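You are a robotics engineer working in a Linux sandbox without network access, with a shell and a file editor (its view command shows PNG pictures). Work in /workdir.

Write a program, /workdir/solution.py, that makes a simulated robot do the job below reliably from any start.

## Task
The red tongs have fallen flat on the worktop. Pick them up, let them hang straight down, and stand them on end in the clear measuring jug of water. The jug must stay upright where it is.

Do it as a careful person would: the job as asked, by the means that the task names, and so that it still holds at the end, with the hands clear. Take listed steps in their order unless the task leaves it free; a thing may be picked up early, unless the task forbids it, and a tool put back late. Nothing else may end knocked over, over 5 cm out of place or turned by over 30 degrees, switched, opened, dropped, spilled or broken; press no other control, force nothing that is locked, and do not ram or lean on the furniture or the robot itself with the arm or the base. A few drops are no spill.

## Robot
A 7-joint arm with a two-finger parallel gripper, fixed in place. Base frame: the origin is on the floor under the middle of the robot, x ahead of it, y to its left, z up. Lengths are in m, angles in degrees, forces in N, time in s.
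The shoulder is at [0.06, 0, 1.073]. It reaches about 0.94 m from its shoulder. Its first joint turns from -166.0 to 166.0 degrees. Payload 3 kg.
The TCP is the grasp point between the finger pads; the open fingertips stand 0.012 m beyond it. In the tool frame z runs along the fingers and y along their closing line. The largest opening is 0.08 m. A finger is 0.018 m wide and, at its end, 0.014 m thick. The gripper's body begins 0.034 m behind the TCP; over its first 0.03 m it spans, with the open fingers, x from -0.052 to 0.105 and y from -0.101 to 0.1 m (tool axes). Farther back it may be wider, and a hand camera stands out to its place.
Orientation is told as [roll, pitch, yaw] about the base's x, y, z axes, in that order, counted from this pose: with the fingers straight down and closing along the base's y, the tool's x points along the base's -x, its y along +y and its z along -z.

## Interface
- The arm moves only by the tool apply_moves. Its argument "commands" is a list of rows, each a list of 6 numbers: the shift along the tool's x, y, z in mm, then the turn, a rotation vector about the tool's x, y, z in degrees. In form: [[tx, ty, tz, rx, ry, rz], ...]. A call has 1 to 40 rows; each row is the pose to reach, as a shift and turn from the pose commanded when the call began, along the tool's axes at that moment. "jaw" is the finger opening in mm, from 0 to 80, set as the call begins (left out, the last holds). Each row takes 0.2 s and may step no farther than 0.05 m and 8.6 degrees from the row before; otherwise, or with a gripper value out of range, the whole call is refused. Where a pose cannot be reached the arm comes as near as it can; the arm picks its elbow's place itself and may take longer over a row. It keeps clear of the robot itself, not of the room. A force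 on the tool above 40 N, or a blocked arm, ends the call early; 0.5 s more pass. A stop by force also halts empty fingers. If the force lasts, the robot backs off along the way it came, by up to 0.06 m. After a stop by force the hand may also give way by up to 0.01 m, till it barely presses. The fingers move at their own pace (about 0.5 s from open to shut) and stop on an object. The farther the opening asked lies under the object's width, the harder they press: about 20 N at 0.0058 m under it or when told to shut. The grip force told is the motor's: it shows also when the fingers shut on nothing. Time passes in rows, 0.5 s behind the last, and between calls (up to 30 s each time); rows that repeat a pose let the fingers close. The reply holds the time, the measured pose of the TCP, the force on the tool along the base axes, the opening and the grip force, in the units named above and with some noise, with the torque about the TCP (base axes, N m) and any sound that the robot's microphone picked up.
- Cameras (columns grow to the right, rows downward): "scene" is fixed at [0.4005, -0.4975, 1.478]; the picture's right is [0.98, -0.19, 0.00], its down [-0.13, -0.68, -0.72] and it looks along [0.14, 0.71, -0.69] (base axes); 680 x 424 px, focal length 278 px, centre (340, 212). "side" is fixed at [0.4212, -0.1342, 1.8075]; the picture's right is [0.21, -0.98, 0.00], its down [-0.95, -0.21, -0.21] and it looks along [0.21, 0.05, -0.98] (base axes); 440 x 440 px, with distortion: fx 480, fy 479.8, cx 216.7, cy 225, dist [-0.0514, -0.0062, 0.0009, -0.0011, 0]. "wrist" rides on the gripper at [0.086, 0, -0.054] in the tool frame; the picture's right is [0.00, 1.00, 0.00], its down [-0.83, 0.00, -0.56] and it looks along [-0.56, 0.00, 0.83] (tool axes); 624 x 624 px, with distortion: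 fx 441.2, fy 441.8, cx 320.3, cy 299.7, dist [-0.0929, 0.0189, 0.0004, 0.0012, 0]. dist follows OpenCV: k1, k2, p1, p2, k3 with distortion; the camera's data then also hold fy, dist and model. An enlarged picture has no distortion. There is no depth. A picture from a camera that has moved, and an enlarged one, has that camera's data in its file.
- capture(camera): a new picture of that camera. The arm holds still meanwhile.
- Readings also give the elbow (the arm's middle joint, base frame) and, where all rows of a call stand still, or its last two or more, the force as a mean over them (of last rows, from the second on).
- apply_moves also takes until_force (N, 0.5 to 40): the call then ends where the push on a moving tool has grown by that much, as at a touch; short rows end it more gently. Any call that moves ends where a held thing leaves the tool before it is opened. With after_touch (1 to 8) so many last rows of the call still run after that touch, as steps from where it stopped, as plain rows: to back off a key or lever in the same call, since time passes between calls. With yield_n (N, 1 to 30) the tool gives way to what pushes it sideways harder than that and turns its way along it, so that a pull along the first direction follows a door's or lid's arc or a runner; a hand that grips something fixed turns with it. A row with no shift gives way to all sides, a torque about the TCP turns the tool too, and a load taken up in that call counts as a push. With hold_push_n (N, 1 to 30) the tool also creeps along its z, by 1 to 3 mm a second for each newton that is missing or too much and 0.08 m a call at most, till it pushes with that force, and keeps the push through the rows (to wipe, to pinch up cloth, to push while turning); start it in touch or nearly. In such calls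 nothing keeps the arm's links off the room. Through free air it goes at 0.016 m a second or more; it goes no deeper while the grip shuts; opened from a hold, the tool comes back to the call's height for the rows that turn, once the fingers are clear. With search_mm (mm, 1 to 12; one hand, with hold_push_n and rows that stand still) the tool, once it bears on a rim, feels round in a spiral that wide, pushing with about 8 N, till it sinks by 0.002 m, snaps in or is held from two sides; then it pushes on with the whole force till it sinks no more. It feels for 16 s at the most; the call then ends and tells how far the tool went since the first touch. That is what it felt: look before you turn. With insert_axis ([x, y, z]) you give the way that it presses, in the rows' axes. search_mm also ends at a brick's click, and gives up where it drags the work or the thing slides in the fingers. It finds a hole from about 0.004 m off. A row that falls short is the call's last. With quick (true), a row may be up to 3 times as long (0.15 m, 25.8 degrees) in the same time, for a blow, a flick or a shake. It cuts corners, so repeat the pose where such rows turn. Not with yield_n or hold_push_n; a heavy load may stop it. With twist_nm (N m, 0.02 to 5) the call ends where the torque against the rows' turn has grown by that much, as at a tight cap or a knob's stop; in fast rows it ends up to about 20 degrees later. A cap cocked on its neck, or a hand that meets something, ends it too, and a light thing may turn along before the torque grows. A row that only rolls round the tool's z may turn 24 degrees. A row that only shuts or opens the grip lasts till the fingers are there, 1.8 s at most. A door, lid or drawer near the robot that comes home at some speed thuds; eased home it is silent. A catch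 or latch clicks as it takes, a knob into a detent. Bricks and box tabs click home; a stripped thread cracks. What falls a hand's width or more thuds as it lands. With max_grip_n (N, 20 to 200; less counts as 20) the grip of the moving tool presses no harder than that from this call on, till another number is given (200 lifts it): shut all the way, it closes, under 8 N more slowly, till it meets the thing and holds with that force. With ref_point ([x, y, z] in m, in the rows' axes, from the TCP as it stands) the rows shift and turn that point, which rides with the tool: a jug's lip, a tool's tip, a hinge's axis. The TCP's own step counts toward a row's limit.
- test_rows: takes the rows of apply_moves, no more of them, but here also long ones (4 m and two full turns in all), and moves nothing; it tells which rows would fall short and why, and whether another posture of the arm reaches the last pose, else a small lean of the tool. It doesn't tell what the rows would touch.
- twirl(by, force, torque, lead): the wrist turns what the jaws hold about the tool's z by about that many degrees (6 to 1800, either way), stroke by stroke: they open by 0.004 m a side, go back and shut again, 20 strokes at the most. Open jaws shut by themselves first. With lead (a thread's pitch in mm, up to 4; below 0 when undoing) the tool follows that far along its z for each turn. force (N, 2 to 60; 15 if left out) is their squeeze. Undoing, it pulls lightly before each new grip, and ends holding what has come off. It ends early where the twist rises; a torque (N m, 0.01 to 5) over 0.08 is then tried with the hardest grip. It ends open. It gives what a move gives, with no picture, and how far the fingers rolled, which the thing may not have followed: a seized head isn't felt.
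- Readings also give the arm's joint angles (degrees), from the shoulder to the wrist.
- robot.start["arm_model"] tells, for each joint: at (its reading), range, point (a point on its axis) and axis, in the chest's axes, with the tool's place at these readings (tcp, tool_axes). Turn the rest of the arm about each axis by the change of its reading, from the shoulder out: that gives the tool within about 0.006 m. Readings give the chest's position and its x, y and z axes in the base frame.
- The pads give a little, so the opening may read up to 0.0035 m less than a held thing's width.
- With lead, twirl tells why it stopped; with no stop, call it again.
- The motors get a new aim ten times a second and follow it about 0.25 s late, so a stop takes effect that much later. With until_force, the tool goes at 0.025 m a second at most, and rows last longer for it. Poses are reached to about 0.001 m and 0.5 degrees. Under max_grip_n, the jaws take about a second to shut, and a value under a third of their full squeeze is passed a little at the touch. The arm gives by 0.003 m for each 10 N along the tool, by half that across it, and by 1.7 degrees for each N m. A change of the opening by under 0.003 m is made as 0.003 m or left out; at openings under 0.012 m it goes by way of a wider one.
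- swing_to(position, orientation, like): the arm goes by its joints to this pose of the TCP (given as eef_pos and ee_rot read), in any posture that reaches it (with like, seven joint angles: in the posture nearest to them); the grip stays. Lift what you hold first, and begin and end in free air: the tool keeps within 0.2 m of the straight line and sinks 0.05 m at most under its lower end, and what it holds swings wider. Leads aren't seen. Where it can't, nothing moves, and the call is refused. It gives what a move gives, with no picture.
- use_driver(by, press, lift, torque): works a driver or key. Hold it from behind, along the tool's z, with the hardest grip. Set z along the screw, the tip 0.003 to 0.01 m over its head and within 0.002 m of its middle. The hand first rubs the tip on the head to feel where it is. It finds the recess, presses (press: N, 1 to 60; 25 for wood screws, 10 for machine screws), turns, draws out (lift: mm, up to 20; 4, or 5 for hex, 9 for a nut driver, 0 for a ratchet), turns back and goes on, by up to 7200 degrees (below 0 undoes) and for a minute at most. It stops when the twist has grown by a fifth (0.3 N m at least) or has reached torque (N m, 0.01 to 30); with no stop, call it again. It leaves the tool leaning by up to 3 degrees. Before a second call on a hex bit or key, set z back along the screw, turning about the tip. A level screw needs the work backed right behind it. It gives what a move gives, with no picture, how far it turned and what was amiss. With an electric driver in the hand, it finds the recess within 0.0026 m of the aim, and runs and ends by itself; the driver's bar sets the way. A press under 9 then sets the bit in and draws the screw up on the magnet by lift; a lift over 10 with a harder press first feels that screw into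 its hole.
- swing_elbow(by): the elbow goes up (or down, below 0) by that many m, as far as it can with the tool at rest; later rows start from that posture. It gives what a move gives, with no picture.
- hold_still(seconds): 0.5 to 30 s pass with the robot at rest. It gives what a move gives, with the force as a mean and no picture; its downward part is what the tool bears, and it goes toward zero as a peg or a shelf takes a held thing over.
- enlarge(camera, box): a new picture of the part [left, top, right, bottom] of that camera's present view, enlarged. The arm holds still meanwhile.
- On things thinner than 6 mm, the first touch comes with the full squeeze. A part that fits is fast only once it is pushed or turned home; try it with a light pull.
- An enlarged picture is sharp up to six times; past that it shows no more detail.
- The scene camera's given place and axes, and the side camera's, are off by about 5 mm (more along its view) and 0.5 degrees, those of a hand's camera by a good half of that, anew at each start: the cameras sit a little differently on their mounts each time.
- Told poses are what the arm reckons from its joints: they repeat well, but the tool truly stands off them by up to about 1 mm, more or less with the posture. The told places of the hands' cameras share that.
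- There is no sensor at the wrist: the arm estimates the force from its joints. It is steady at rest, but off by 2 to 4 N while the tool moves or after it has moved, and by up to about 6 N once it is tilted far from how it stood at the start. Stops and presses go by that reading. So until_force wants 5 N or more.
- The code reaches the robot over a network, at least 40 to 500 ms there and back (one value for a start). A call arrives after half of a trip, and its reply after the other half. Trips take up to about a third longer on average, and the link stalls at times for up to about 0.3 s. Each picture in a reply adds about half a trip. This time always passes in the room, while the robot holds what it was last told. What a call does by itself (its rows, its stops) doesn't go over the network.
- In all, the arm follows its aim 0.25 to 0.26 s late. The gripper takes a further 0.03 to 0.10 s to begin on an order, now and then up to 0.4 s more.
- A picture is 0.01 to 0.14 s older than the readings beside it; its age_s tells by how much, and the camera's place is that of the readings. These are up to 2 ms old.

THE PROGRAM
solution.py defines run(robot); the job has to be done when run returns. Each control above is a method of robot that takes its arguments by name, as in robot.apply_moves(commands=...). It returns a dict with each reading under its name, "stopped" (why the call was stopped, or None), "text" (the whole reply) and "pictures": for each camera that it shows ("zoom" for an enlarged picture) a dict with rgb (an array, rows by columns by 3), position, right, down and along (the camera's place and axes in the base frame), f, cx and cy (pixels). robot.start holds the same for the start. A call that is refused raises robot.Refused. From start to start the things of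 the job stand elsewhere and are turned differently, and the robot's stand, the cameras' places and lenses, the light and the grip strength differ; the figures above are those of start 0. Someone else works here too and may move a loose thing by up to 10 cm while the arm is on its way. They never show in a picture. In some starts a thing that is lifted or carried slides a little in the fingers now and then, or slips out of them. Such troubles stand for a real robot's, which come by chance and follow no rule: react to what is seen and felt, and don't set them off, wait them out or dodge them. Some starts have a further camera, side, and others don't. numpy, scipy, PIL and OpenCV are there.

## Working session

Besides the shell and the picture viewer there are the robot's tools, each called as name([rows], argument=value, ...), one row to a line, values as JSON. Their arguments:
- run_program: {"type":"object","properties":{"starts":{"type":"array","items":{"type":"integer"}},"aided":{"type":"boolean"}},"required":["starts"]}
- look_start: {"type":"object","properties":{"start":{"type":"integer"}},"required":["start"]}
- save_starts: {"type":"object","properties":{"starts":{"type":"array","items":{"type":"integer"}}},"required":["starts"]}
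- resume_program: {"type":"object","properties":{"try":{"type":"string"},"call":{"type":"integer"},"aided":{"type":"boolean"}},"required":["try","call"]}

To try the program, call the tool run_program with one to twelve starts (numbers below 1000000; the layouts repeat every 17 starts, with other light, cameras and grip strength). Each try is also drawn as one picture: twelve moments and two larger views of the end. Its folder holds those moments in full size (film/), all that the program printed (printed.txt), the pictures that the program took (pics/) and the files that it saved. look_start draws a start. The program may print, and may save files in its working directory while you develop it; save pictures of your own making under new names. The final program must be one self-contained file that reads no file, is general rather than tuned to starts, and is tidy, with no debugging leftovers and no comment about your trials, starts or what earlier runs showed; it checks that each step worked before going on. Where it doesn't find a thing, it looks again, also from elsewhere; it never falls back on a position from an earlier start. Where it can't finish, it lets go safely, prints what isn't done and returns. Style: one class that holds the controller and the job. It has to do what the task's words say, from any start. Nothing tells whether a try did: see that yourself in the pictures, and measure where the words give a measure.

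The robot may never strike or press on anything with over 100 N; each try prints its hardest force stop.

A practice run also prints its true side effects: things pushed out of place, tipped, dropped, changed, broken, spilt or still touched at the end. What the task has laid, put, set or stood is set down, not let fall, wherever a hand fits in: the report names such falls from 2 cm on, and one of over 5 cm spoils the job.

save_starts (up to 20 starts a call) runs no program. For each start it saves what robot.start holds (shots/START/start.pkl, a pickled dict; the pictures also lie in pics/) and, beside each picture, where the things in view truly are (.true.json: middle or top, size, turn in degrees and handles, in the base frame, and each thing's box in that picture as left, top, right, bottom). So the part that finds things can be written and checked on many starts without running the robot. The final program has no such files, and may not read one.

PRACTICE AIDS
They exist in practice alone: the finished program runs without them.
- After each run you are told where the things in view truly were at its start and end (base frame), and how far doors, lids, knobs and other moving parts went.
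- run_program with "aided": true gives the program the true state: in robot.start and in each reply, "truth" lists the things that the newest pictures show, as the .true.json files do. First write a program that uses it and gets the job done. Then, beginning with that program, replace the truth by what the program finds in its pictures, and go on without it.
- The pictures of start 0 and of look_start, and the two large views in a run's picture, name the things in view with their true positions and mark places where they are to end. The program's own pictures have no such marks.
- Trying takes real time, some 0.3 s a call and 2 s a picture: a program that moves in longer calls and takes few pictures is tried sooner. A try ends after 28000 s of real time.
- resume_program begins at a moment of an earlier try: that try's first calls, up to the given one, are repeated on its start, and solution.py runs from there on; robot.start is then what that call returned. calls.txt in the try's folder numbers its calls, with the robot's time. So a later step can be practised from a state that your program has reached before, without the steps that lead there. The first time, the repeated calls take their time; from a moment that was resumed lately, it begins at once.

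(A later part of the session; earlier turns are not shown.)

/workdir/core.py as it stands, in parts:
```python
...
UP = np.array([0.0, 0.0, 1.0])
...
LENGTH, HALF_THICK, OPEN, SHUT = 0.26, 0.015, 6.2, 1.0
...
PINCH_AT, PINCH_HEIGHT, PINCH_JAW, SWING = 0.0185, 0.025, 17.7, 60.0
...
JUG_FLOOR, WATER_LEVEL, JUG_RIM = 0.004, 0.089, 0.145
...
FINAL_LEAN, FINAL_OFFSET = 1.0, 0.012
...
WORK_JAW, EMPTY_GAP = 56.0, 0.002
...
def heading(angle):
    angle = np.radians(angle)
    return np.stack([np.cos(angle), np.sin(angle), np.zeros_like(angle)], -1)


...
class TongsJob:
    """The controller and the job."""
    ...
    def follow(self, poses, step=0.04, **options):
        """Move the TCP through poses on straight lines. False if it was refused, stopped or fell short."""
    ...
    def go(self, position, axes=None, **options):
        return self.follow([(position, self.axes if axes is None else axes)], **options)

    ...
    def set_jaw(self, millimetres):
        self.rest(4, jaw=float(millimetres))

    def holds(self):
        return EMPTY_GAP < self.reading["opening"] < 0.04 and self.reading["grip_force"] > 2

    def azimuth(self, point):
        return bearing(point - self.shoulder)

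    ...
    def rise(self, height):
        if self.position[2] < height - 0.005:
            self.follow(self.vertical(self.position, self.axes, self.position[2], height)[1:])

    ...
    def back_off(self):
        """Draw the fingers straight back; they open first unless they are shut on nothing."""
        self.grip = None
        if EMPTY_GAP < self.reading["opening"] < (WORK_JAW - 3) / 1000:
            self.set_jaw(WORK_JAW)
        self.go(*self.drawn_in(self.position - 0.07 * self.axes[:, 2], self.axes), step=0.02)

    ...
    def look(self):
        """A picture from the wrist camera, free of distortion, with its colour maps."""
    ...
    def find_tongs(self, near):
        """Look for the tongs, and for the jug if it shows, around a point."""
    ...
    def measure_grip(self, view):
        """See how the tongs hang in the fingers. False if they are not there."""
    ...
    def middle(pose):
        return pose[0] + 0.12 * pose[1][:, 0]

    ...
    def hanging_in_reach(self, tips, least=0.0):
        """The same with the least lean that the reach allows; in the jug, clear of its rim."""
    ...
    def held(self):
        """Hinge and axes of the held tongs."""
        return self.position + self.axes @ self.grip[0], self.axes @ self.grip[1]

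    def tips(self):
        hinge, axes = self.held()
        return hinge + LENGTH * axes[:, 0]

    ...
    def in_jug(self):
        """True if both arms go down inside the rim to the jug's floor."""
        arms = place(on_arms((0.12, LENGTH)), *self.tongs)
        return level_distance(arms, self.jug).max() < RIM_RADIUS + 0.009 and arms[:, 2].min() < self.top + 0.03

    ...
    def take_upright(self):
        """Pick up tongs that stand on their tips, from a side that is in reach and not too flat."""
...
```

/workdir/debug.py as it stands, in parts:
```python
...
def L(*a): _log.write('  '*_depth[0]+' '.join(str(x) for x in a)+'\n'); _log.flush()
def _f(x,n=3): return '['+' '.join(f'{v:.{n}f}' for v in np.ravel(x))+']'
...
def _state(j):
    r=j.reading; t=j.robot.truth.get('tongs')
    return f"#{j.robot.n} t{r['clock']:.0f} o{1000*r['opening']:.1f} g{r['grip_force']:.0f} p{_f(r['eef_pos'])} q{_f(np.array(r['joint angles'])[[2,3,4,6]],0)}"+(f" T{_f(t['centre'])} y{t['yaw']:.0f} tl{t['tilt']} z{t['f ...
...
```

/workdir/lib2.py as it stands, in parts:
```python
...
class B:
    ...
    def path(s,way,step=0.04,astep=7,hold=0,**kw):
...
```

View /workdir/v/spill2.png

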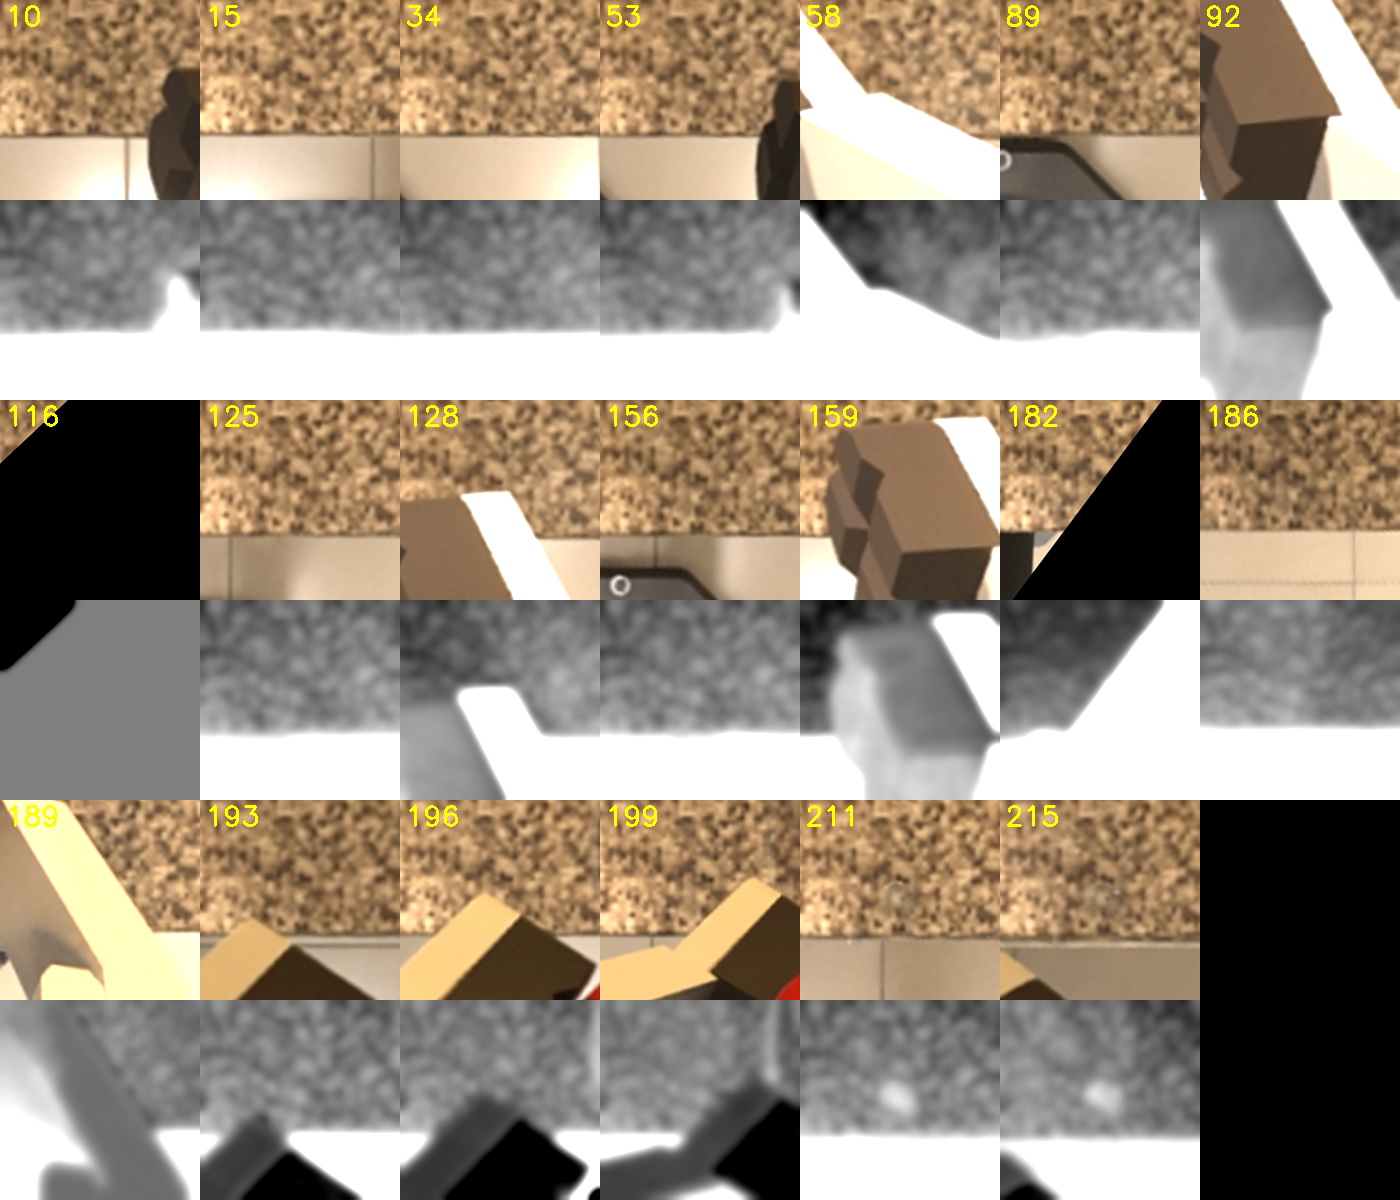

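```bash
cd /workdir && cat > puddle.py <<'E'
import cv2,numpy as np,json,glob,sys,os
def load(f):
    j=json.load(open(f)); im=cv2.imread(f[:-5]+'.png')
    K=np.array([[j['f'],0,j['cx']],[0,j.get('fy',j['f']),j['cy']],[0,0,1]]); im=cv2.undistort(im,K,np.array(j['dist']))
    return j,K,im
def top(v,c,half=0.26,px=260):
    j,K,im=v
    R=np.array([j['right'],j['down'],j['along']]); s=2*half/px
    H=K@R@np.c_[[0,-s,0],[-s,0,0],np.array([c[0]+half,c[1]+half,0.9])-j['position']]
    b=cv2.GaussianBlur(np.float32(im),(0,0),1.2)
    o=cv2.warpPerspective(b,H,(px,px),flags=cv2.INTER_LINEAR|cv2.WARP_INVERSE_MAP)
    l=np.log(cv2.GaussianBlur(o,(0,0),1.3)+10); t=l[...,0]-l[...,2]
    u=np.uint8(np.clip((t-np.median(t))*300+128,0,255)); 
    return np.float32(u)-cv2.medianBlur(u,21)
ims=[]
for d in sorted(sum((glob.glob(f'runs/{n}_start*') for n in sys.argv[1:]),[])):
    fs=sorted(glob.glob(d+'/pics/*_wrist.json'),key=lambda f:int(os.path.basename(f).split('_')[0]))
    a,b,c=load(fs[-1]),load(fs[-2]),load(fs[-3])
    p=np.array(c[0]['position']); al=np.array(c[0]['along']); cen=p+al*(0.92-p[2])/al[2]
    m=np.minimum(top(a,cen),top(b,cen))
    o=cv2.cvtColor(np.uint8(np.clip(m*7+20,0,255)),cv2.COLOR_GRAY2BGR)
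    cv2.putText(o,d.split('start')[1],(3,14),0,0.5,(0,255,255),1); ims.append(o)
ims+=[0*ims[0]]*(-len(ims)%6)
cv2.imwrite('v/puddle.png',np.vstack([np.hstack(ims[i:i+6]) for i in range(0,len(ims),6)]))
E
python puddle.py 072 073 075; for d in runs/075_start*; do echo $d $(tail -15 $d/calls.txt | awk '{if(p)printf "%.1f ", $2-p; p=$2}'); done
```

```text
runs/075_start102007 3.2 1.6 1.6 1.7 1.5 1.8 1.7 1.4 1.4 1.0 0.3 2.1 1.0 0.4
runs/075_start102008 3.5 1.7 1.4 1.6 1.4 1.7 1.5 1.5 1.4 0.9 0.2 2.0 0.9 0.2
runs/075_start102009 3.1 1.6 1.4 1.4 1.4 1.5 1.4 1.3 1.1 0.8 0.1 1.9 0.8 0.1
runs/075_start102010 3.5 1.6 1.5 1.6 1.5 1.6 1.5 1.4 1.3 0.8 0.2 1.8 0.8 0.2
runs/075_start102011 3.5 1.7 1.7 1.6 1.8 1.9 1.7 1.5 1.6 1.1 0.4 2.1 1.2 0.4
runs/075_start102012 3.5 1.7 1.4 1.5 1.5 1.7 1.6 1.4 1.3 0.9 0.2 2.2 0.9 0.2
runs/075_start102013 3.7 1.7 1.7 1.7 1.8 1.9 1.7 1.6 1.6 1.2 0.4 2.2 1.1 0.5
runs/075_start102014 2.9 1.6 1.4 1.4 1.4 1.5 1.4 1.0 1.6 0.8 0.0 1.9 0.8 0.0
runs/075_start102015 3.7 1.9 1.8 1.7 1.8 1.9 1.8 1.5 1.5 1.1 0.4 2.2 1.1 0.4
runs/075_start102016 3.3 1.9 1.5 1.4 1.5 1.7 1.4 1.3 1.3 0.8 0.2 1.9 0.8 0.2
runs/075_start102017 3.4 2.1 1.3 1.3 1.4 1.6 1.3 1.2 1.1 0.8 0.0 1.6 0.8 0.0
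runs/075_start102018 3.7 6.3 1.5 1.5 1.5 1.7 1.5 1.3 1.3 0.9 0.2 1.8 0.9 0.2
```

View /workdir/v/puddle.png

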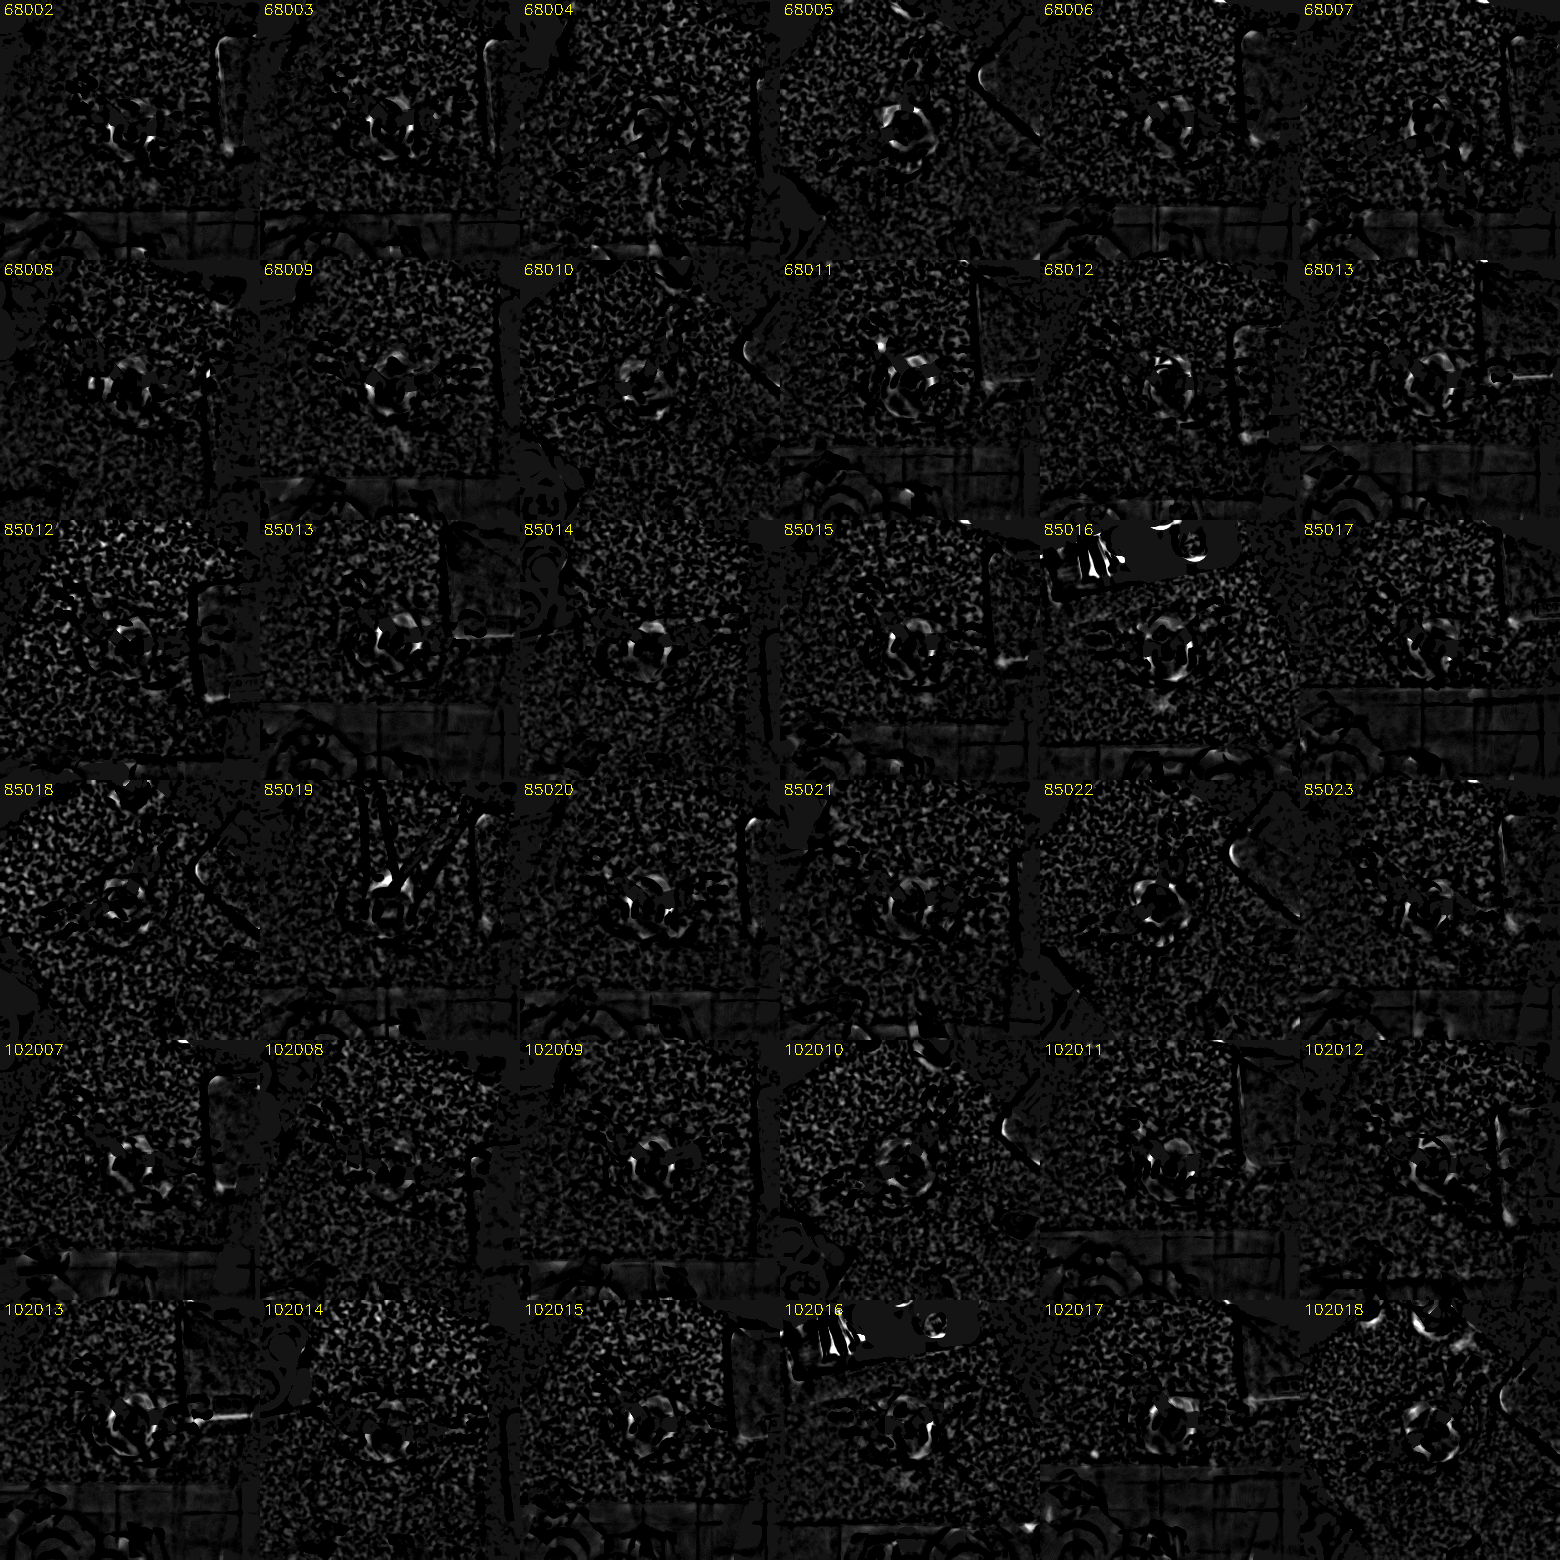

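```bash
cd /workdir && sed -n 90,96p runs/075_start102009/calls.txt; cat > rel.py <<'E'
import numpy as np
from scipy.spatial.transform import Rotation
def run(robot):
    r=robot.start
    A=Rotation.from_euler('xyz',r['ee_rot'],degrees=True).as_matrix()@np.diag([-1.,1,-1])
    dn=A.T@np.array([0,0,-1.])
    def mv(mm,n,**k):
        r=robot.apply_moves(commands=[[*(dn*mm*(i+1)/n),0,0,0] for i in range(n)],**k)
        print(mm,k,r['stopped'],r['eef_pos'],r['contact_force'],r['opening'],r['grip_force'],[l for l in r['text'].split('\n') if 'sound' in l.lower()]); return r
    if MODE=='drop':
        mv(0,4,jaw=56.)
    if MODE=='press':
        mv(30,6,until_force=25); mv(0,4,jaw=56.)
    if MODE=='fast':
        mv(28,1); mv(0,4,jaw=56.)
    mv(-70,4); mv(0,10)
E
(echo "MODE='drop'"; cat rel.py) > solution.py
```

```text
90 142.6 s capture
91 147.6 s apply_moves
92 148.4 s apply_moves
93 148.6 s capture
94 151.7 s apply_moves
95 153.3 s apply_moves
96 154.7 s apply_moves
```

resume_program(try="075_start102009", call=92, aided=true)

```text
start 102009: the program ran to its end; ended at 154 s after 3 calls; force stops 0; side effects: none; picture: runs/079_start102009/film.png
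truly, at the start (base frame, m): tongs middle [0.796, 0.291, 0.915], turned -75.0 degrees
truly, at the end (base frame, m): tongs middle [0.757, -0.13, 1.039], turned -90.0 degrees; measuring jug middle [0.776, -0.132, 0.972], turned -80.0 degrees
truly, parts that move: kitchen scale tare button slides from 0 (shut) to 2 (open) mm: -0 at the start, -0 to -0 on the way, -0 at the end
0 {'jaw': 56.0} None [0.7593, -0.1142, 1.1705] [0.0, -1.5, -0.6] 0.0554 0.0 []
-70 {} None [0.759, -0.1139, 1.24] [0.5, -1.7, 0.7] 0.0554 0.2 []
0 {} None [0.759, -0.1133, 1.2402] [0.7, -1.6, 1.2] 0.0554 0.0 []
```

```bash
cd /workdir && (echo "MODE='press'"; cat rel.py) > solution.py
```

```text
(no output)
```

resume_program(try="075_start102009", call=92, aided=true)

```text
start 102009: the program ran to its end; ended at 156 s after 4 calls; force stops 0; side effects: none; picture: runs/080_start102009/film.png
truly, at the start (base frame, m): tongs middle [0.796, 0.291, 0.915], turned -75.0 degrees
truly, at the end (base frame, m): tongs middle [0.781, -0.136, 1.039], turned -109.0 degrees; measuring jug middle [0.776, -0.133, 0.972], turned -79.0 degrees; kitchen scale middle [0.84, -0.42, 0.909], turned -86.0 degrees; pepper bowl middle [0.987, 0.142, 0.937], turned -90.0 degrees
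truly, parts that move: kitchen scale tare button slides from 0 (shut) to 2 (open) mm: -0 at the start, -0 to -0 on the way, -0 at the end
30 {'until_force': 25} None [0.7585, -0.1138, 1.1529] [-0.3, -0.8, 16.8] 0.0154 43.3 []
0 {'jaw': 56.0} None [0.7584, -0.1138, 1.153] [-0.1, -0.9, 0.1] 0.0554 0.1 []
-70 {} None [0.759, -0.1139, 1.211] [0.6, -1.7, 0.6] 0.0554 0.0 []
0 {} None [0.7591, -0.1139, 1.2106] [0.6, -1.8, 0.8] 0.0554 0.1 []
```

```bash
cd /workdir && (echo "MODE='fast'"; cat rel.py) > solution.py
```

```text
(no output)
```

resume_program(try="075_start102009", call=92, aided=true)

```text
start 102009: the program ran to its end; ended at 155 s after 4 calls; force stops 0; side effects: none; picture: runs/081_start102009/film.png
truly, at the start (base frame, m): tongs middle [0.796, 0.291, 0.915], turned -75.0 degrees
truly, at the end (base frame, m): tongs middle [0.778, -0.138, 1.039], turned -109.0 degrees; measuring jug middle [0.776, -0.133, 0.972], turned -79.0 degrees; kitchen scale middle [0.84, -0.42, 0.909], turned -86.0 degrees; pepper bowl middle [0.987, 0.142, 0.937], turned -90.0 degrees
truly, parts that move: kitchen scale tare button slides from 0 (shut) to 2 (open) mm: -0 at the start, -0 to -0 on the way, -0 at the end
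28 {} None [0.759, -0.1139, 1.1527] [1.8, -1.4, 13.2] 0.0154 43.3 []
0 {'jaw': 56.0} None [0.7589, -0.1139, 1.1528] [-0.5, -1.1, -0.1] 0.0554 0.1 []
-70 {} None [0.7589, -0.1138, 1.2123] [0.8, -1.2, 0.8] 0.0554 0.0 []
0 {} None [0.759, -0.1137, 1.2119] [0.7, -1.3, 0.7] 0.0554 0.1 []
```

```bash
cd /workdir && cp core_v7.py solution.py
```

```text
(no output)
```

```bash
cd /workdir && cat > solution.py <<'E'
def run(robot):
    print(robot.start.get('clock'), robot.start.get('eef_pos'), robot.start.get('ee_rot'), robot.start.get('opening'), robot.start.get('contact_force'), robot.start.get('stopped'))
E
```

```text
(no output)
```

resume_program(try="075_start102017", call=168)

```text
start 102017: the program ran to its end; ended at 256 s after 0 calls; force stops 0; side effects: none; picture: runs/082_start102017/film.png
truly, at the start (base frame, m): tongs middle [0.751, 0.059, 0.915], turned 71.0 degrees
truly, at the end (base frame, m): tongs middle [0.748, -0.068, 0.915], turned 122.0 degrees; measuring jug middle [0.632, -0.286, 0.972], turned 5.0 degrees; kitchen scale middle [0.79, -0.52, 0.909], turned -86.0 degrees; kitchen scale tare button middle [0.708, -0.581, 0.919], slid to -0.0 (shut 0.0, open 0.002)
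truly, parts that move: kitchen scale tare button slides from 0 (shut) to 2 (open) mm: -0 at the start, -0 to -0 on the way, -0 at the end
256.2 [0.6385, -0.331, 1.1205] [0.7, 29.4, 149.4] 0.0 [-0.2, -0.9, -0.9] None
```

```bash
cd /workdir && cp core_v7.py solution.py; diff <(head -168 runs/075_start102017/calls.txt) <(head -168 runs/082_start102017/calls.txt) | head -20; diff <(head -161 runs/075_start102017/calls.txt) <(head -161 runs/077_start102017/calls.txt) | head
```

```text
161,168c161,168
< 161 246.7 s apply_moves
< 162 247.4 s apply_moves
< 163 247.4 s capture
< 164 250.6 s apply_moves
< 165 251.4 s apply_moves
< 166 251.4 s capture
< 167 256.3 s apply_moves
< 168 257.0 s apply_moves
---
> 161 245.8 s apply_moves
> 162 246.6 s apply_moves
> 163 246.6 s capture
> 164 249.8 s apply_moves
> 165 250.6 s apply_moves
> 166 250.6 s capture
> 167 255.5 s apply_moves
> 168 256.2 s apply_moves
149,161c149,161
< 149 229.9 s apply_moves
< 150 231.4 s apply_moves
< 151 232.4 s apply_moves
< 152 233.1 s apply_moves
< 153 233.2 s capture
< 154 234.5 s apply_moves
< 155 238.4 s apply_moves
< 156 239.1 s apply_moves
< 157 239.2 s capture
```

```bash
cd /workdir && python - <<'E'
import json,glob
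f=sorted(glob.glob('shots/0/*.true.json')+glob.glob('shots/0/*/*.true.json'))
for x in f:
    t=json.load(open(x)); t=t if isinstance(t,list) else t.get('things',t)
    for k in t:
        if 'jug' in str(k.get('name')): print(k)
E
cat > cyc.py <<'E'

# ---- development: repeated touch-down and release
_let=TongsJob.let_go
def _cyc(j):
    rng=np.random.default_rng(int(1000*j.reading['clock'])); floor=j.top+JUG_FLOOR; n=0
    for n in range(1,CYCLES+1):
        _let(j)
        j.set_jaw(PINCH_JAW); j.set_jaw(0)
        if not j.holds(): break
        j.go(j.position+0.02*UP)
        if not j.measure_grip(j.look()): break
        off=np.r_[rng.normal(0,0.003,2),0]
        pose=lambda h: j.hanging_in_reach(np.r_[j.jug[:2],h]+off,FINAL_LEAN)
        j.follow([pose(floor+0.02)],until_force=8)
        j.follow([pose(floor-0.002)],step=0.002,until_force=5)
        if not j.holds(): break
        h,A=j.grip
        L('cycle',n,f"s{-1000*h@A[:,0]:.1f}",_f(j.reading['contact_force'],1),_state(j))
    print('cycles',n)
    _let(j)
TongsJob.let_go=_cyc
E
(cat core.py debug.py; echo "CYCLES=30"; cat cyc.py) > solution.py
```

```text
{'name': 'measuring jug', 'centre': [0.632, -0.286, 0.972], 'size': [0.173, 0.12, 0.145], 'yaw': 5.0, 'tilt': 0, 'foot_top_z': [0.9, 1.045], 'handles': [[0.712, -0.279, 0.98]], 'box': [396, 266, 486, 356]}
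{'name': 'measuring jug', 'centre': [0.632, -0.286, 0.972], 'size': [0.173, 0.12, 0.145], 'yaw': 5.0, 'tilt': 0, 'foot_top_z': [0.9, 1.045], 'handles': [[0.712, -0.279, 0.98]], 'box': [291, 174, 372, 272]}
{'name': 'measuring jug', 'centre': [0.632, -0.286, 0.972], 'size': [0.173, 0.12, 0.145], 'yaw': 5.0, 'tilt': 0, 'foot_top_z': [0.9, 1.045], 'handles': [[0.712, -0.279, 0.98]], 'box': [-19, 334, 26, 493]}
```

run_program(starts=[102017,340,357,341,342,343,344,345], aided=true)

```text
start 102017: the program ran to its end; ended at 250 s after 176 calls; force stops 0; side effects: none; picture: runs/083_start102017/film.png
truly, at the start (base frame, m): tongs middle [0.751, 0.059, 0.915], turned 71.0 degrees
truly, at the end (base frame, m): tongs middle [0.642, -0.322, 1.037], turned 146.0 degrees; measuring jug middle [0.632, -0.286, 0.972], turned 5.0 degrees
truly, parts that move: kitchen scale tare button slides from 0 (shut) to 2 (open) mm: -0 at the start, -0 to -0 on the way, -0 at the end
The tongs slipped out of the fingers; I look for them again.
The tongs slipped out of the fingers; I look for them again.
cycles 1
Done: the tongs stand in the jug.

start 340: the program ran to its end; ended at 196 s after 118 calls; force stops 0; side effects: none; picture: runs/083_start340/film.png
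truly, at the start (base frame, m): tongs middle [0.751, 0.059, 0.915], turned 71.0 degrees
truly, at the end (base frame, m): tongs middle [0.637, -0.325, 1.036], turned 138.0 degrees; measuring jug middle [0.632, -0.286, 0.972], turned 5.0 degrees
truly, parts that move: kitchen scale tare button slides from 0 (shut) to 2 (open) mm: -0 at the start, -0 to -0 on the way, -0 at the end
cycles 1
Done: the tongs stand in the jug.

start 357: the program ran to its end; ended at 233 s after 135 calls; force stops 0; side effects: none; picture: runs/083_start357/film.png
truly, at the start (base frame, m): tongs middle [0.751, 0.059, 0.915], turned 71.0 degrees
truly, at the end (base frame, m): tongs middle [0.646, -0.318, 1.037], turned 153.0 degrees; measuring jug middle [0.631, -0.286, 0.972], turned 5.0 degrees
truly, parts that move: kitchen scale tare button slides from 0 (shut) to 2 (open) mm: -0 at the start, -0 to -0 on the way, -0 at the end
cycles 1
Done: the tongs stand in the jug.

start 341: the program ran to its end; ended at 351 s after 224 calls; force stops 0; side effects: none; picture: runs/083_start341/film.png
truly, at the start (base frame, m): tongs middle [0.158, 0.72, 0.915], turned -45.0 degrees
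truly, at the end (base frame, m): tongs middle [0.648, 0.499, 1.035], turned -131.0 degrees; measuring jug middle [0.625, 0.485, 0.972], turned 26.0 degrees; sunflower oil bottle middle [0.848, 0.481, 1.036], turned -25.0 degrees; kitchen scale middle [0.679, 0.227, 0.909], turned -41.0 degrees; kitchen scale tare button middle [0.664, 0.126, 0.919], slid to -0.0 (shut 0.0, open 0.002)
truly, parts that move: kitchen scale tare button slides from 0 (shut) to 2 (open) mm: -0 at the start, -0 to -0 on the way, -0 at the end; dial turns from 0 (shut) to 355 (open) degrees: 0 at the start, 0 to 0 on the way, 0 at the end
The tongs slipped out of the fingers; I look for them again.
cycles 1
Done: the tongs stand in the jug.

start 342: the program ran to its end; ended at 255 s after 150 calls; force stops 0; side effects: none; picture: runs/083_start342/film.png
truly, at the start (base frame, m): tongs middle [0.642, 0.253, 0.915], turned -45.0 degrees; measuring jug top [0.698, -0.157, 0.904], turned 154.0 degrees
truly, at the end (base frame, m): tongs middle [0.737, -0.185, 1.036], turned 163.0 degrees; measuring jug middle [0.685, -0.15, 0.972], turned 154.0 degrees
truly, parts that move: kitchen scale tare button slides from 0 (shut) to 2 (open) mm: -0 at the start, -0 to -0 on the way, -0 at the end; right middle cupboard door turns from 0 (shut) to 108 (open) degrees: 0 at the start, 0 to 0 on the way, 0 at the end
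The tongs slipped out of the fingers; I look for them again.
cycles 1
Done: the tongs stand in the jug.

start 343: the program ran to its end; ended at 181 s after 117 calls; force stops 0; side effects: none; picture: runs/083_start343/film.png
truly, at the start (base frame, m): tongs middle [0.757, 0.138, 0.915], turned 91.0 degrees; measuring jug middle [0.698, -0.152, 0.972], turned -125.0 degrees
truly, at the end (base frame, m): tongs middle [0.741, -0.159, 1.033], turned 172.0 degrees; measuring jug middle [0.698, -0.152, 0.972], turned -125.0 degrees
truly, parts that move: kitchen scale tare button slides from 0 (shut) to 2 (open) mm: -0 at the start, -0 to -0 on the way, -0 at the end
cycles 1
Done: the tongs stand in the jug.

start 344: the program ran to its end; ended at 316 s after 178 calls; force stops 0; side effects: none; picture: runs/083_start344/film.png
truly, at the start (base frame, m): tongs middle [0.686, 0.156, 0.915], turned -146.0 degrees
truly, at the end (base frame, m): tongs middle [0.805, -0.189, 1.034], turned 168.0 degrees; measuring jug middle [0.766, -0.18, 0.972], turned -112.0 degrees
truly, parts that move: kitchen scale tare button slides from 0 (shut) to 2 (open) mm: -0 at the start, -0 to -0 on the way, -0 at the end
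The tongs slipped out of the fingers; I look for them again.
cycles 1
Done: the tongs stand in the jug.

start 345: the program ran to its end; ended at 392 s after 253 calls; force stops 0; side effects: none; picture: runs/083_start345/film.png
truly, at the start (base frame, m): tongs middle [0.023, 0.67, 0.915], turned -33.0 degrees
truly, at the end (base frame, m): tongs middle [0.547, 0.567, 1.035], turned -132.0 degrees; lid middle [0.778, 0.552, 1.167], turned -25.0 degrees; measuring jug middle [0.494, 0.549, 0.972], turned 176.0 degrees; sunflower oil bottle middle [0.778, 0.552, 1.036], turned -25.0 degrees; kitchen scale middle [0.608, 0.297, 0.909], turned -41.0 degrees; kitchen scale tare button middle [0.593, 0.196, 0.919], slid to -0.0 (shut 0.0, open 0.002)
truly, parts that move: kitchen scale tare button slides from 0 (shut) to 2 (open) mm: -0 at the start, -0 to -0 on the way, -0 at the end; air fryer temperature dial turns from 0 (shut) to 270 (open) degrees: 0 at the start, 0 to 0 on the way, 0 at the end; dial turns from 0 (shut) to 355 (open) degrees: 0 at the start, 0 to 0 on the way, 0 at the end
The tongs slipped out of the fingers; I look for them again.
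The tongs slipped out of the fingers; I look for them again.
The tongs slipped out of the fingers; I look for them again.
cycles 3
Done: the tongs stand in the jug.
```

```bash
cd /workdir && cp core_v7.py solution.py
```

```text
(no output)
```

```bash
cd /workdir && for s in 340 343 345; do echo == $s; grep -A14 'stand_in_jug True' runs/083_start$s/log.txt | cut -c1-200 | tail -16; done
```

```text
== 340
stand_in_jug True  #94 t162 o15.4 g45 p[0.604 -0.279 1.154] q[1 124 -6 -172] T[0.605 -0.280 1.040] y45 tl91 z0.904
let_go None  #98 t168 o30.8 g0 p[0.605 -0.279 1.153] q[1 124 -6 -172] T[0.608 -0.297 1.039] y-127 tl90 z0.904
pinch #99 t170 o17.9 g0 p[0.605 -0.279 1.153] q[1 124 -6 -172] T[0.637 -0.325 1.036] y138 tl71 z0.904
let_go None  #109 t186 o33.0 g0 p[0.605 -0.279 1.153] q[1 124 -6 -172] T[0.637 -0.325 1.036] y138 tl71 z0.904
back_off None  #111 t189 o56.0 g0 p[0.574 -0.259 1.213] q[1 124 -5 -172] T[0.637 -0.325 1.036] y138 tl71 z0.904
  jug? [0.619 -0.288] 0.61
  jug? [0.619 -0.288] 0.56
  fit 0.63 sp6.2 e1z-0.99 e3z-0.06
  fit 0.67 sp6.2 e1z-0.98 e3z-0.09
  fit 0.67 sp6.2 e1z-0.98 e3z-0.09
  fit 0.95 sp6.2 e1z-0.94 e3z-0.33
find_tongs True h[0.6782 -0.3415 1.1559] e1[-0.25 0.22 -0.94] e3z-0.33 yaw137.9 #118 t196 o56.0 g0 p[0.489 -0.314 1.287] q[-6 124 -4 -177] T[0.637 -0.325 1.036] y138 tl71 z0.904
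== 343
stand_in_jug True  #93 t148 o16.4 g23 p[0.692 -0.136 1.155] q[5 116 -4 -174] T[0.690 -0.138 1.040] y67 tl91 z0.904
let_go None  #97 t154 o32.0 g0 p[0.692 -0.136 1.155] q[5 116 -4 -174] T[0.700 -0.151 1.039] y-12 tl90 z0.904
pinch #98 t155 o17.9 g0 p[0.692 -0.136 1.155] q[5 116 -4 -174] T[0.741 -0.159 1.033] y172 tl66 z0.904
let_go None  #108 t170 o33.1 g0 p[0.692 -0.136 1.155] q[5 116 -4 -174] T[0.741 -0.159 1.033] y172 tl66 z0.904
back_off None  #110 t173 o56.2 g0 p[0.658 -0.126 1.215] q[5 117 -2 -175] T[0.741 -0.159 1.033] y172 tl66 z0.904
  jug? [0.706 -0.142] 0.44
  jug? [0.708 -0.140] 0.59
  fit 0.45 sp6.2 e1z-1.00 e3z0.04
  fit 0.56 sp6.2 e1z-0.98 e3z0.03
  fit 0.95 sp6.2 e1z-0.91 e3z0.41
find_tongs True h[0.7948 -0.1514 1.1492] e1[-0.40 0.06 -0.91] e3z0.41 yaw171.9 #117 t181 o56.2 g0 p[0.590 -0.205 1.288] q[-1 117 -1 -180] T[0.741 -0.159 1.033] y172 tl66 z0.904
== 345
stand_in_jug True  #207 t330 o15.7 g37 p[0.499 0.534 1.154] q[2 106 -4 -174] T[0.498 0.533 1.040] y133 tl90 z0.904
let_go None  #211 t336 o30.8 g1 p[0.499 0.534 1.154] q[2 106 -4 -174] T[0.510 0.532 1.039] y50 tl91 z0.904
pinch #212 t337 o20.4 g10 p[0.499 0.535 1.154] q[2 106 -4 -174] T[0.511 0.531 1.039] y105 tl91 z0.904
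  fit 0.88 sp-0.1 e1z-1.00 e3z-0.05
  fit 0.97 sp-0.2 e1z-1.00 e3z-0.02
  fit 0.97 sp-0.2 e1z-1.00 e3z-0.01
measure_grip True a60.8 s12.5 off5.2 y0.9 side-0.4 tips[0.505 0.539 0.926] tilt0.5 #216 t341 o15.8 g38 p[0.499 0.534 1.174] q[2 104 -4 -174] T[0.503 0.538 1.059] y131 tl91 z0.923
!!STOP 218 apply_moves stopped in row 12: the force on the tool changed by as much as was asked; the commanded po [0.493 0.532 1.155] F [-1.6 0.6 -1.0] o 0.0157 5
cycle 1 s12.5 [-1.6 0.6 -1.0] #218 t345 o15.7 g38 p[0.493 0.532 1.155] q[2 108 -4 -174] T[0.498 0.538 1.040] y126 tl91 z0.903
let_go None  #222 t351 o30.9 g0 p[0.493 0.532 1.155] q[2 108 -4 -174] T[0.509 0.527 1.039] y-26 tl90 z0.904
pinch #223 t353 o20.6 g11 p[0.493 0.533 1.155] q[2 108 -4 -174] T[0.507 0.528 1.039] y133 tl90 z0.904
  fit 0.97 sp-0.0 e1z-1.00 e3z-0.01
  fit 0.98 sp0.0 e1z-1.00 e3z-0.00
measure_grip True a59.6 s11.8 off7.2 y0.6 side-0.3 tips[0.498 0.539 0.926] tilt0.3 #227 t356 o15.8 g37 p[0.493 0.532 1.174] q[3 106 -4 -174] T[0.498 0.537 1.058] y138 tl90 z0.922
!!STOP 229 apply_moves stopped in row 12: the force on the tool changed by as much as was asked; the commanded po [0.495 0.532 1.156] F [0.1 -1.9 0.0] o 0.0158 5
```

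```bash
cd /workdir && cat > cyc.py <<'E'

# ---- development: repeated touch-down and release
def _variant(j,v):
    up,first,step=VARIANTS[v]
    if up: j.go(j.position+up*UP)
    for jaw in np.arange(1000*j.reading['opening']+first,34,step): j.set_jaw(jaw)
def _short_lift(j):
    return j.go(j.position+0.02*UP,step=0.01) and j.holds()
def _cyc(j):
    rng=np.random.default_rng(int(1000*j.reading['clock'])); floor=j.top+JUG_FLOOR; k=rng.integers(len(VARIANTS))
    TongsJob.lift_clear=_short_lift
    for n in range(1,CYCLES+1):
        v=list(VARIANTS)[(k+n)%len(VARIANTS)]
        h0,A0=j.held(); t0=j.tips(); F=j.reading['contact_force'][2]; st=bool(j.reading['stopped']); jug0=np.array(j.robot.truth['measuring jug']['centre'])
        _variant(j,v)
        near=j.middle((h0,A0)); j.back_off()
        if not j.find_tongs(near): break
        h,A=j.tongs; t=h+LENGTH*A[:,0]; out=heading(j.azimuth(t0))
        L('CYC',v,f"{1000*(t-t0)@out:.1f} {1000*(t-t0)@np.cross(UP,out):.1f} {np.degrees(np.arccos(min(1,-A[2,0]))):.1f} {1000*np.linalg.norm(j.robot.truth['measuring jug']['centre']-jug0):.1f} {F} {int(st)} {1000*(t0-j.jug)@out:.1f} {-A[:,0]@out:.2f}")
        if n==CYCLES or not j.in_jug() or not j.take_upright(): break
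        pose=lambda h: j.hanging_in_reach(np.r_[j.jug[:2],h],FINAL_LEAN)
        j.follow([pose(floor+0.02)],until_force=8)
        if not j.measure_grip(j.look()): break
        j.follow([pose(floor+0.02)],until_force=8)
        j.follow([pose(floor-0.002)],step=0.002,until_force=5)
        if not j.holds(): break
    print('cycles',n); j.grip=None
    if j.reading['opening']<0.05: j.set_jaw(WORK_JAW)
    j.rise(j.top+0.38); raise SystemExit
TongsJob.let_go=_cyc
_run=run
def run(robot):
    try: _run(robot)
    except SystemExit: pass
E
cat > cy.py <<'E'
import glob,sys,numpy as np,collections
R=collections.defaultdict(list)
for n in sys.argv[1:]:
  for f in glob.glob(f'runs/{n}_start*/log.txt'):
    for l in open(f):
        w=l.split()
        if w and w[0]=='CYC': R[w[1]].append(list(map(float,w[2:])))
for v in sorted(R):
    a=np.array(R[v]); up=a[:,2]<4
    print(v,len(a),'leaning',(~up).sum(),[(round(x[2]),x[7]) for x in a[~up].tolist()],'tip shift out',np.round(np.sort(a[up,0])).astype(int).tolist(),'across sd',a[up,1].std().round(1),'jug moved',(a[:,3]>0).sum(),a[:,3].max(),'off',a[:,6].mean().round(1))
E
(cat core.py debug.py; echo "CYCLES=6; VARIANTS={'A':(0,5,3.5),'B':(0.002,5,3.5),'C':(0.002,3.2,3.2)}"; cat cyc.py) > solution.py
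```

```text
(no output)
```

run_program(starts=[340,357,343,102009,102010,102012,102016,85019], aided=true)

```text
start 340: the program ran to its end; ended at 464 s after 305 calls; force stops 0; side effects: none; picture: runs/084_start340/film.png
truly, at the start (base frame, m): tongs middle [0.751, 0.059, 0.915], turned 71.0 degrees
truly, at the end (base frame, m): tongs middle [0.613, -0.271, 1.039], turned 70.0 degrees; measuring jug middle [0.629, -0.284, 0.972], turned 6.0 degrees
truly, parts that move: kitchen scale tare button slides from 0 (shut) to 2 (open) mm: -0 at the start, -0 to -0 on the way, -0 at the end
cycles 6

start 357: the program ran to its end; ended at 415 s after 283 calls; force stops 0; side effects: none; picture: runs/084_start357/film.png
truly, at the start (base frame, m): tongs middle [0.751, 0.059, 0.915], turned 71.0 degrees
truly, at the end (base frame, m): tongs middle [0.613, -0.297, 1.039], turned -126.0 degrees; measuring jug middle [0.632, -0.285, 0.972], turned 5.0 degrees
truly, parts that move: kitchen scale tare button slides from 0 (shut) to 2 (open) mm: -0 at the start, -0 to -0 on the way, -0 at the end
cycles 6

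start 343: the program ran to its end; ended at 416 s after 300 calls; force stops 0; side effects: none; picture: runs/084_start343/film.png
truly, at the start (base frame, m): tongs middle [0.757, 0.138, 0.915], turned 91.0 degrees; measuring jug middle [0.698, -0.152, 0.972], turned -125.0 degrees
truly, at the end (base frame, m): tongs middle [0.705, -0.15, 1.039], turned -99.0 degrees; measuring jug middle [0.697, -0.153, 0.972], turned -125.0 degrees
truly, parts that move: kitchen scale tare button slides from 0 (shut) to 2 (open) mm: -0 at the start, -0 to -0 on the way, -0 at the end
cycles 6

start 102009: the program ran to its end; ended at 408 s after 301 calls; force stops 0; side effects: none; picture: runs/084_start102009/film.png
truly, at the start (base frame, m): tongs middle [0.796, 0.291, 0.915], turned -75.0 degrees
truly, at the end (base frame, m): tongs middle [0.77, -0.138, 1.039], turned -105.0 degrees; measuring jug middle [0.778, -0.132, 0.972], turned -80.0 degrees
truly, parts that move: kitchen scale tare button slides from 0 (shut) to 2 (open) mm: -0 at the start, -0 to -0 on the way, -0 at the end
cycles 6

start 102010: the program ran to its end; ended at 417 s after 288 calls; force stops 0; side effects: none; picture: runs/084_start102010/film.png
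truly, at the start (base frame, m): tongs middle [0.269, 0.476, 0.915], turned -80.0 degrees; measuring jug middle [0.593, 0.45, 0.972], turned -127.0 degrees; kitchen scale middle [0.679, 0.156, 0.909], turned -41.0 degrees; kitchen scale tare button middle [0.664, 0.055, 0.919], slid to -0.0 (shut 0.0, open 0.002); pepper bowl middle [0.385, 0.657, 0.937], turned -45.0 degrees
truly, at the end (base frame, m): tongs middle [0.585, 0.466, 1.039], turned 115.0 degrees; measuring jug middle [0.594, 0.45, 0.972], turned -128.0 degrees; pepper bowl middle [0.385, 0.657, 0.937], turned -45.0 degrees; oil bowl middle [0.467, 0.688, 0.937], turned -45.0 degrees; stock cube middle [0.335, 0.696, 0.923], turned -45.0 degrees
truly, parts that move: kitchen scale tare button slides from 0 (shut) to 2 (open) mm: -0 at the start, -0 to -0 on the way, -0 at the end; dial turns from 0 (shut) to 355 (open) degrees: 0 at the start, 0 to 0 on the way, 0 at the end
cycles 6

start 102012: the program ran to its end; ended at 416 s after 286 calls; force stops 0; side effects: none; picture: runs/084_start102012/film.png
truly, at the start (base frame, m): tongs middle [0.663, 0.109, 0.915], turned 117.0 degrees
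truly, at the end (base frame, m): tongs middle [0.8, -0.216, 1.039], turned -87.0 degrees; measuring jug middle [0.801, -0.213, 0.972], turned -140.0 degrees; kitchen scale tare button middle [0.758, -0.481, 0.919], slid to -0.0 (shut 0.0, open 0.002); kitchen scale middle [0.84, -0.42, 0.909], turned -86.0 degrees
truly, parts that move: right middle cupboard door turns from 0 (shut) to 108 (open) degrees: 0 at the start, 0 to 0 on the way, 0 at the end; kitchen scale tare button slides from 0 (shut) to 2 (open) mm: -0 at the start, -0 to -0 on the way, -0 at the end; top pan unit pan drawer slides from 0 (shut) to 475 (open) mm: 0 at the start, 0 to 0 on the way, 0 at the end
cycles 6

start 102016: the program ran to its end; ended at 284 s after 180 calls; force stops 0; side effects: none; picture: runs/084_start102016/film.png
truly, at the start (base frame, m): tongs middle [0.621, 0.422, 0.915], turned -87.0 degrees
truly, at the end (base frame, m): tongs middle [0.68, 0.117, 1.039], turned -83.0 degrees; measuring jug middle [0.686, 0.15, 0.972], turned 75.0 degrees; pepper bowl middle [0.887, 0.092, 0.937], turned -90.0 degrees; stock cube middle [0.879, 0.155, 0.923], turned -90.0 degrees; red pepper half middle [0.896, 0.215, 0.934], turned -87.0 degrees; paprika bowl middle [0.946, 0.157, 0.937], turned -90.0 degrees
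truly, parts that move: kitchen scale tare button slides from 0 (shut) to 2 (open) mm: -0 at the start, -0 to -0 on the way, -0 at the end; left middle cupboard door turns from 0 (shut) to 108 (open) degrees: 0 at the start, 0 to 0 on the way, 0 at the end
cycles 2

start 85019: the program ran to its end; ended at 266 s after 175 calls; force stops 0; side effects: none; picture: runs/084_start85019/film.png
truly, at the start (base frame, m): tongs middle [0.642, 0.253, 0.915], turned -45.0 degrees; measuring jug middle [0.685, -0.151, 0.972], turned 154.0 degrees
truly, at the end (base frame, m): tongs middle [0.686, -0.17, 1.039], turned -85.0 degrees; measuring jug middle [0.685, -0.151, 0.972], turned 154.0 degrees
truly, parts that move: kitchen scale tare button slides from 0 (shut) to 2 (open) mm: -0 at the start, -0 to -0 on the way, -0 at the end; right middle cupboard door turns from 0 (shut) to 108 (open) degrees: 0 at the start, 0 to 0 on the way, 0 at the end
cycles 2
```

```bash
cd /workdir && cp core_v7.py solution.py; python cy.py 084
```

```text
A 13 leaning 1 [(24, -0.4)] tip shift out [3, 4, 4, 9, 10, 11, 12, 12, 12, 13, 13, 22] across sd 3.0 jug moved 6 1.4 off -12.1
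B 14 leaning 2 [(25, -0.42), (22, 0.36)] tip shift out [-2, 0, 1, 1, 2, 2, 3, 3, 4, 5, 8, 17] across sd 4.0 jug moved 3 3.2 off -11.9
C 13 leaning 0 [] tip shift out [-7, -1, 0, 0, 1, 2, 3, 3, 4, 5, 5, 10, 17] across sd 5.1 jug moved 2 2.2 off -11.5
```

```bash
cd /workdir && grep -h CYC runs/084_start*/log.txt | sort | awk '{$1="";print}' | paste - - | column -t
```

```text
bash: column: command not found
```

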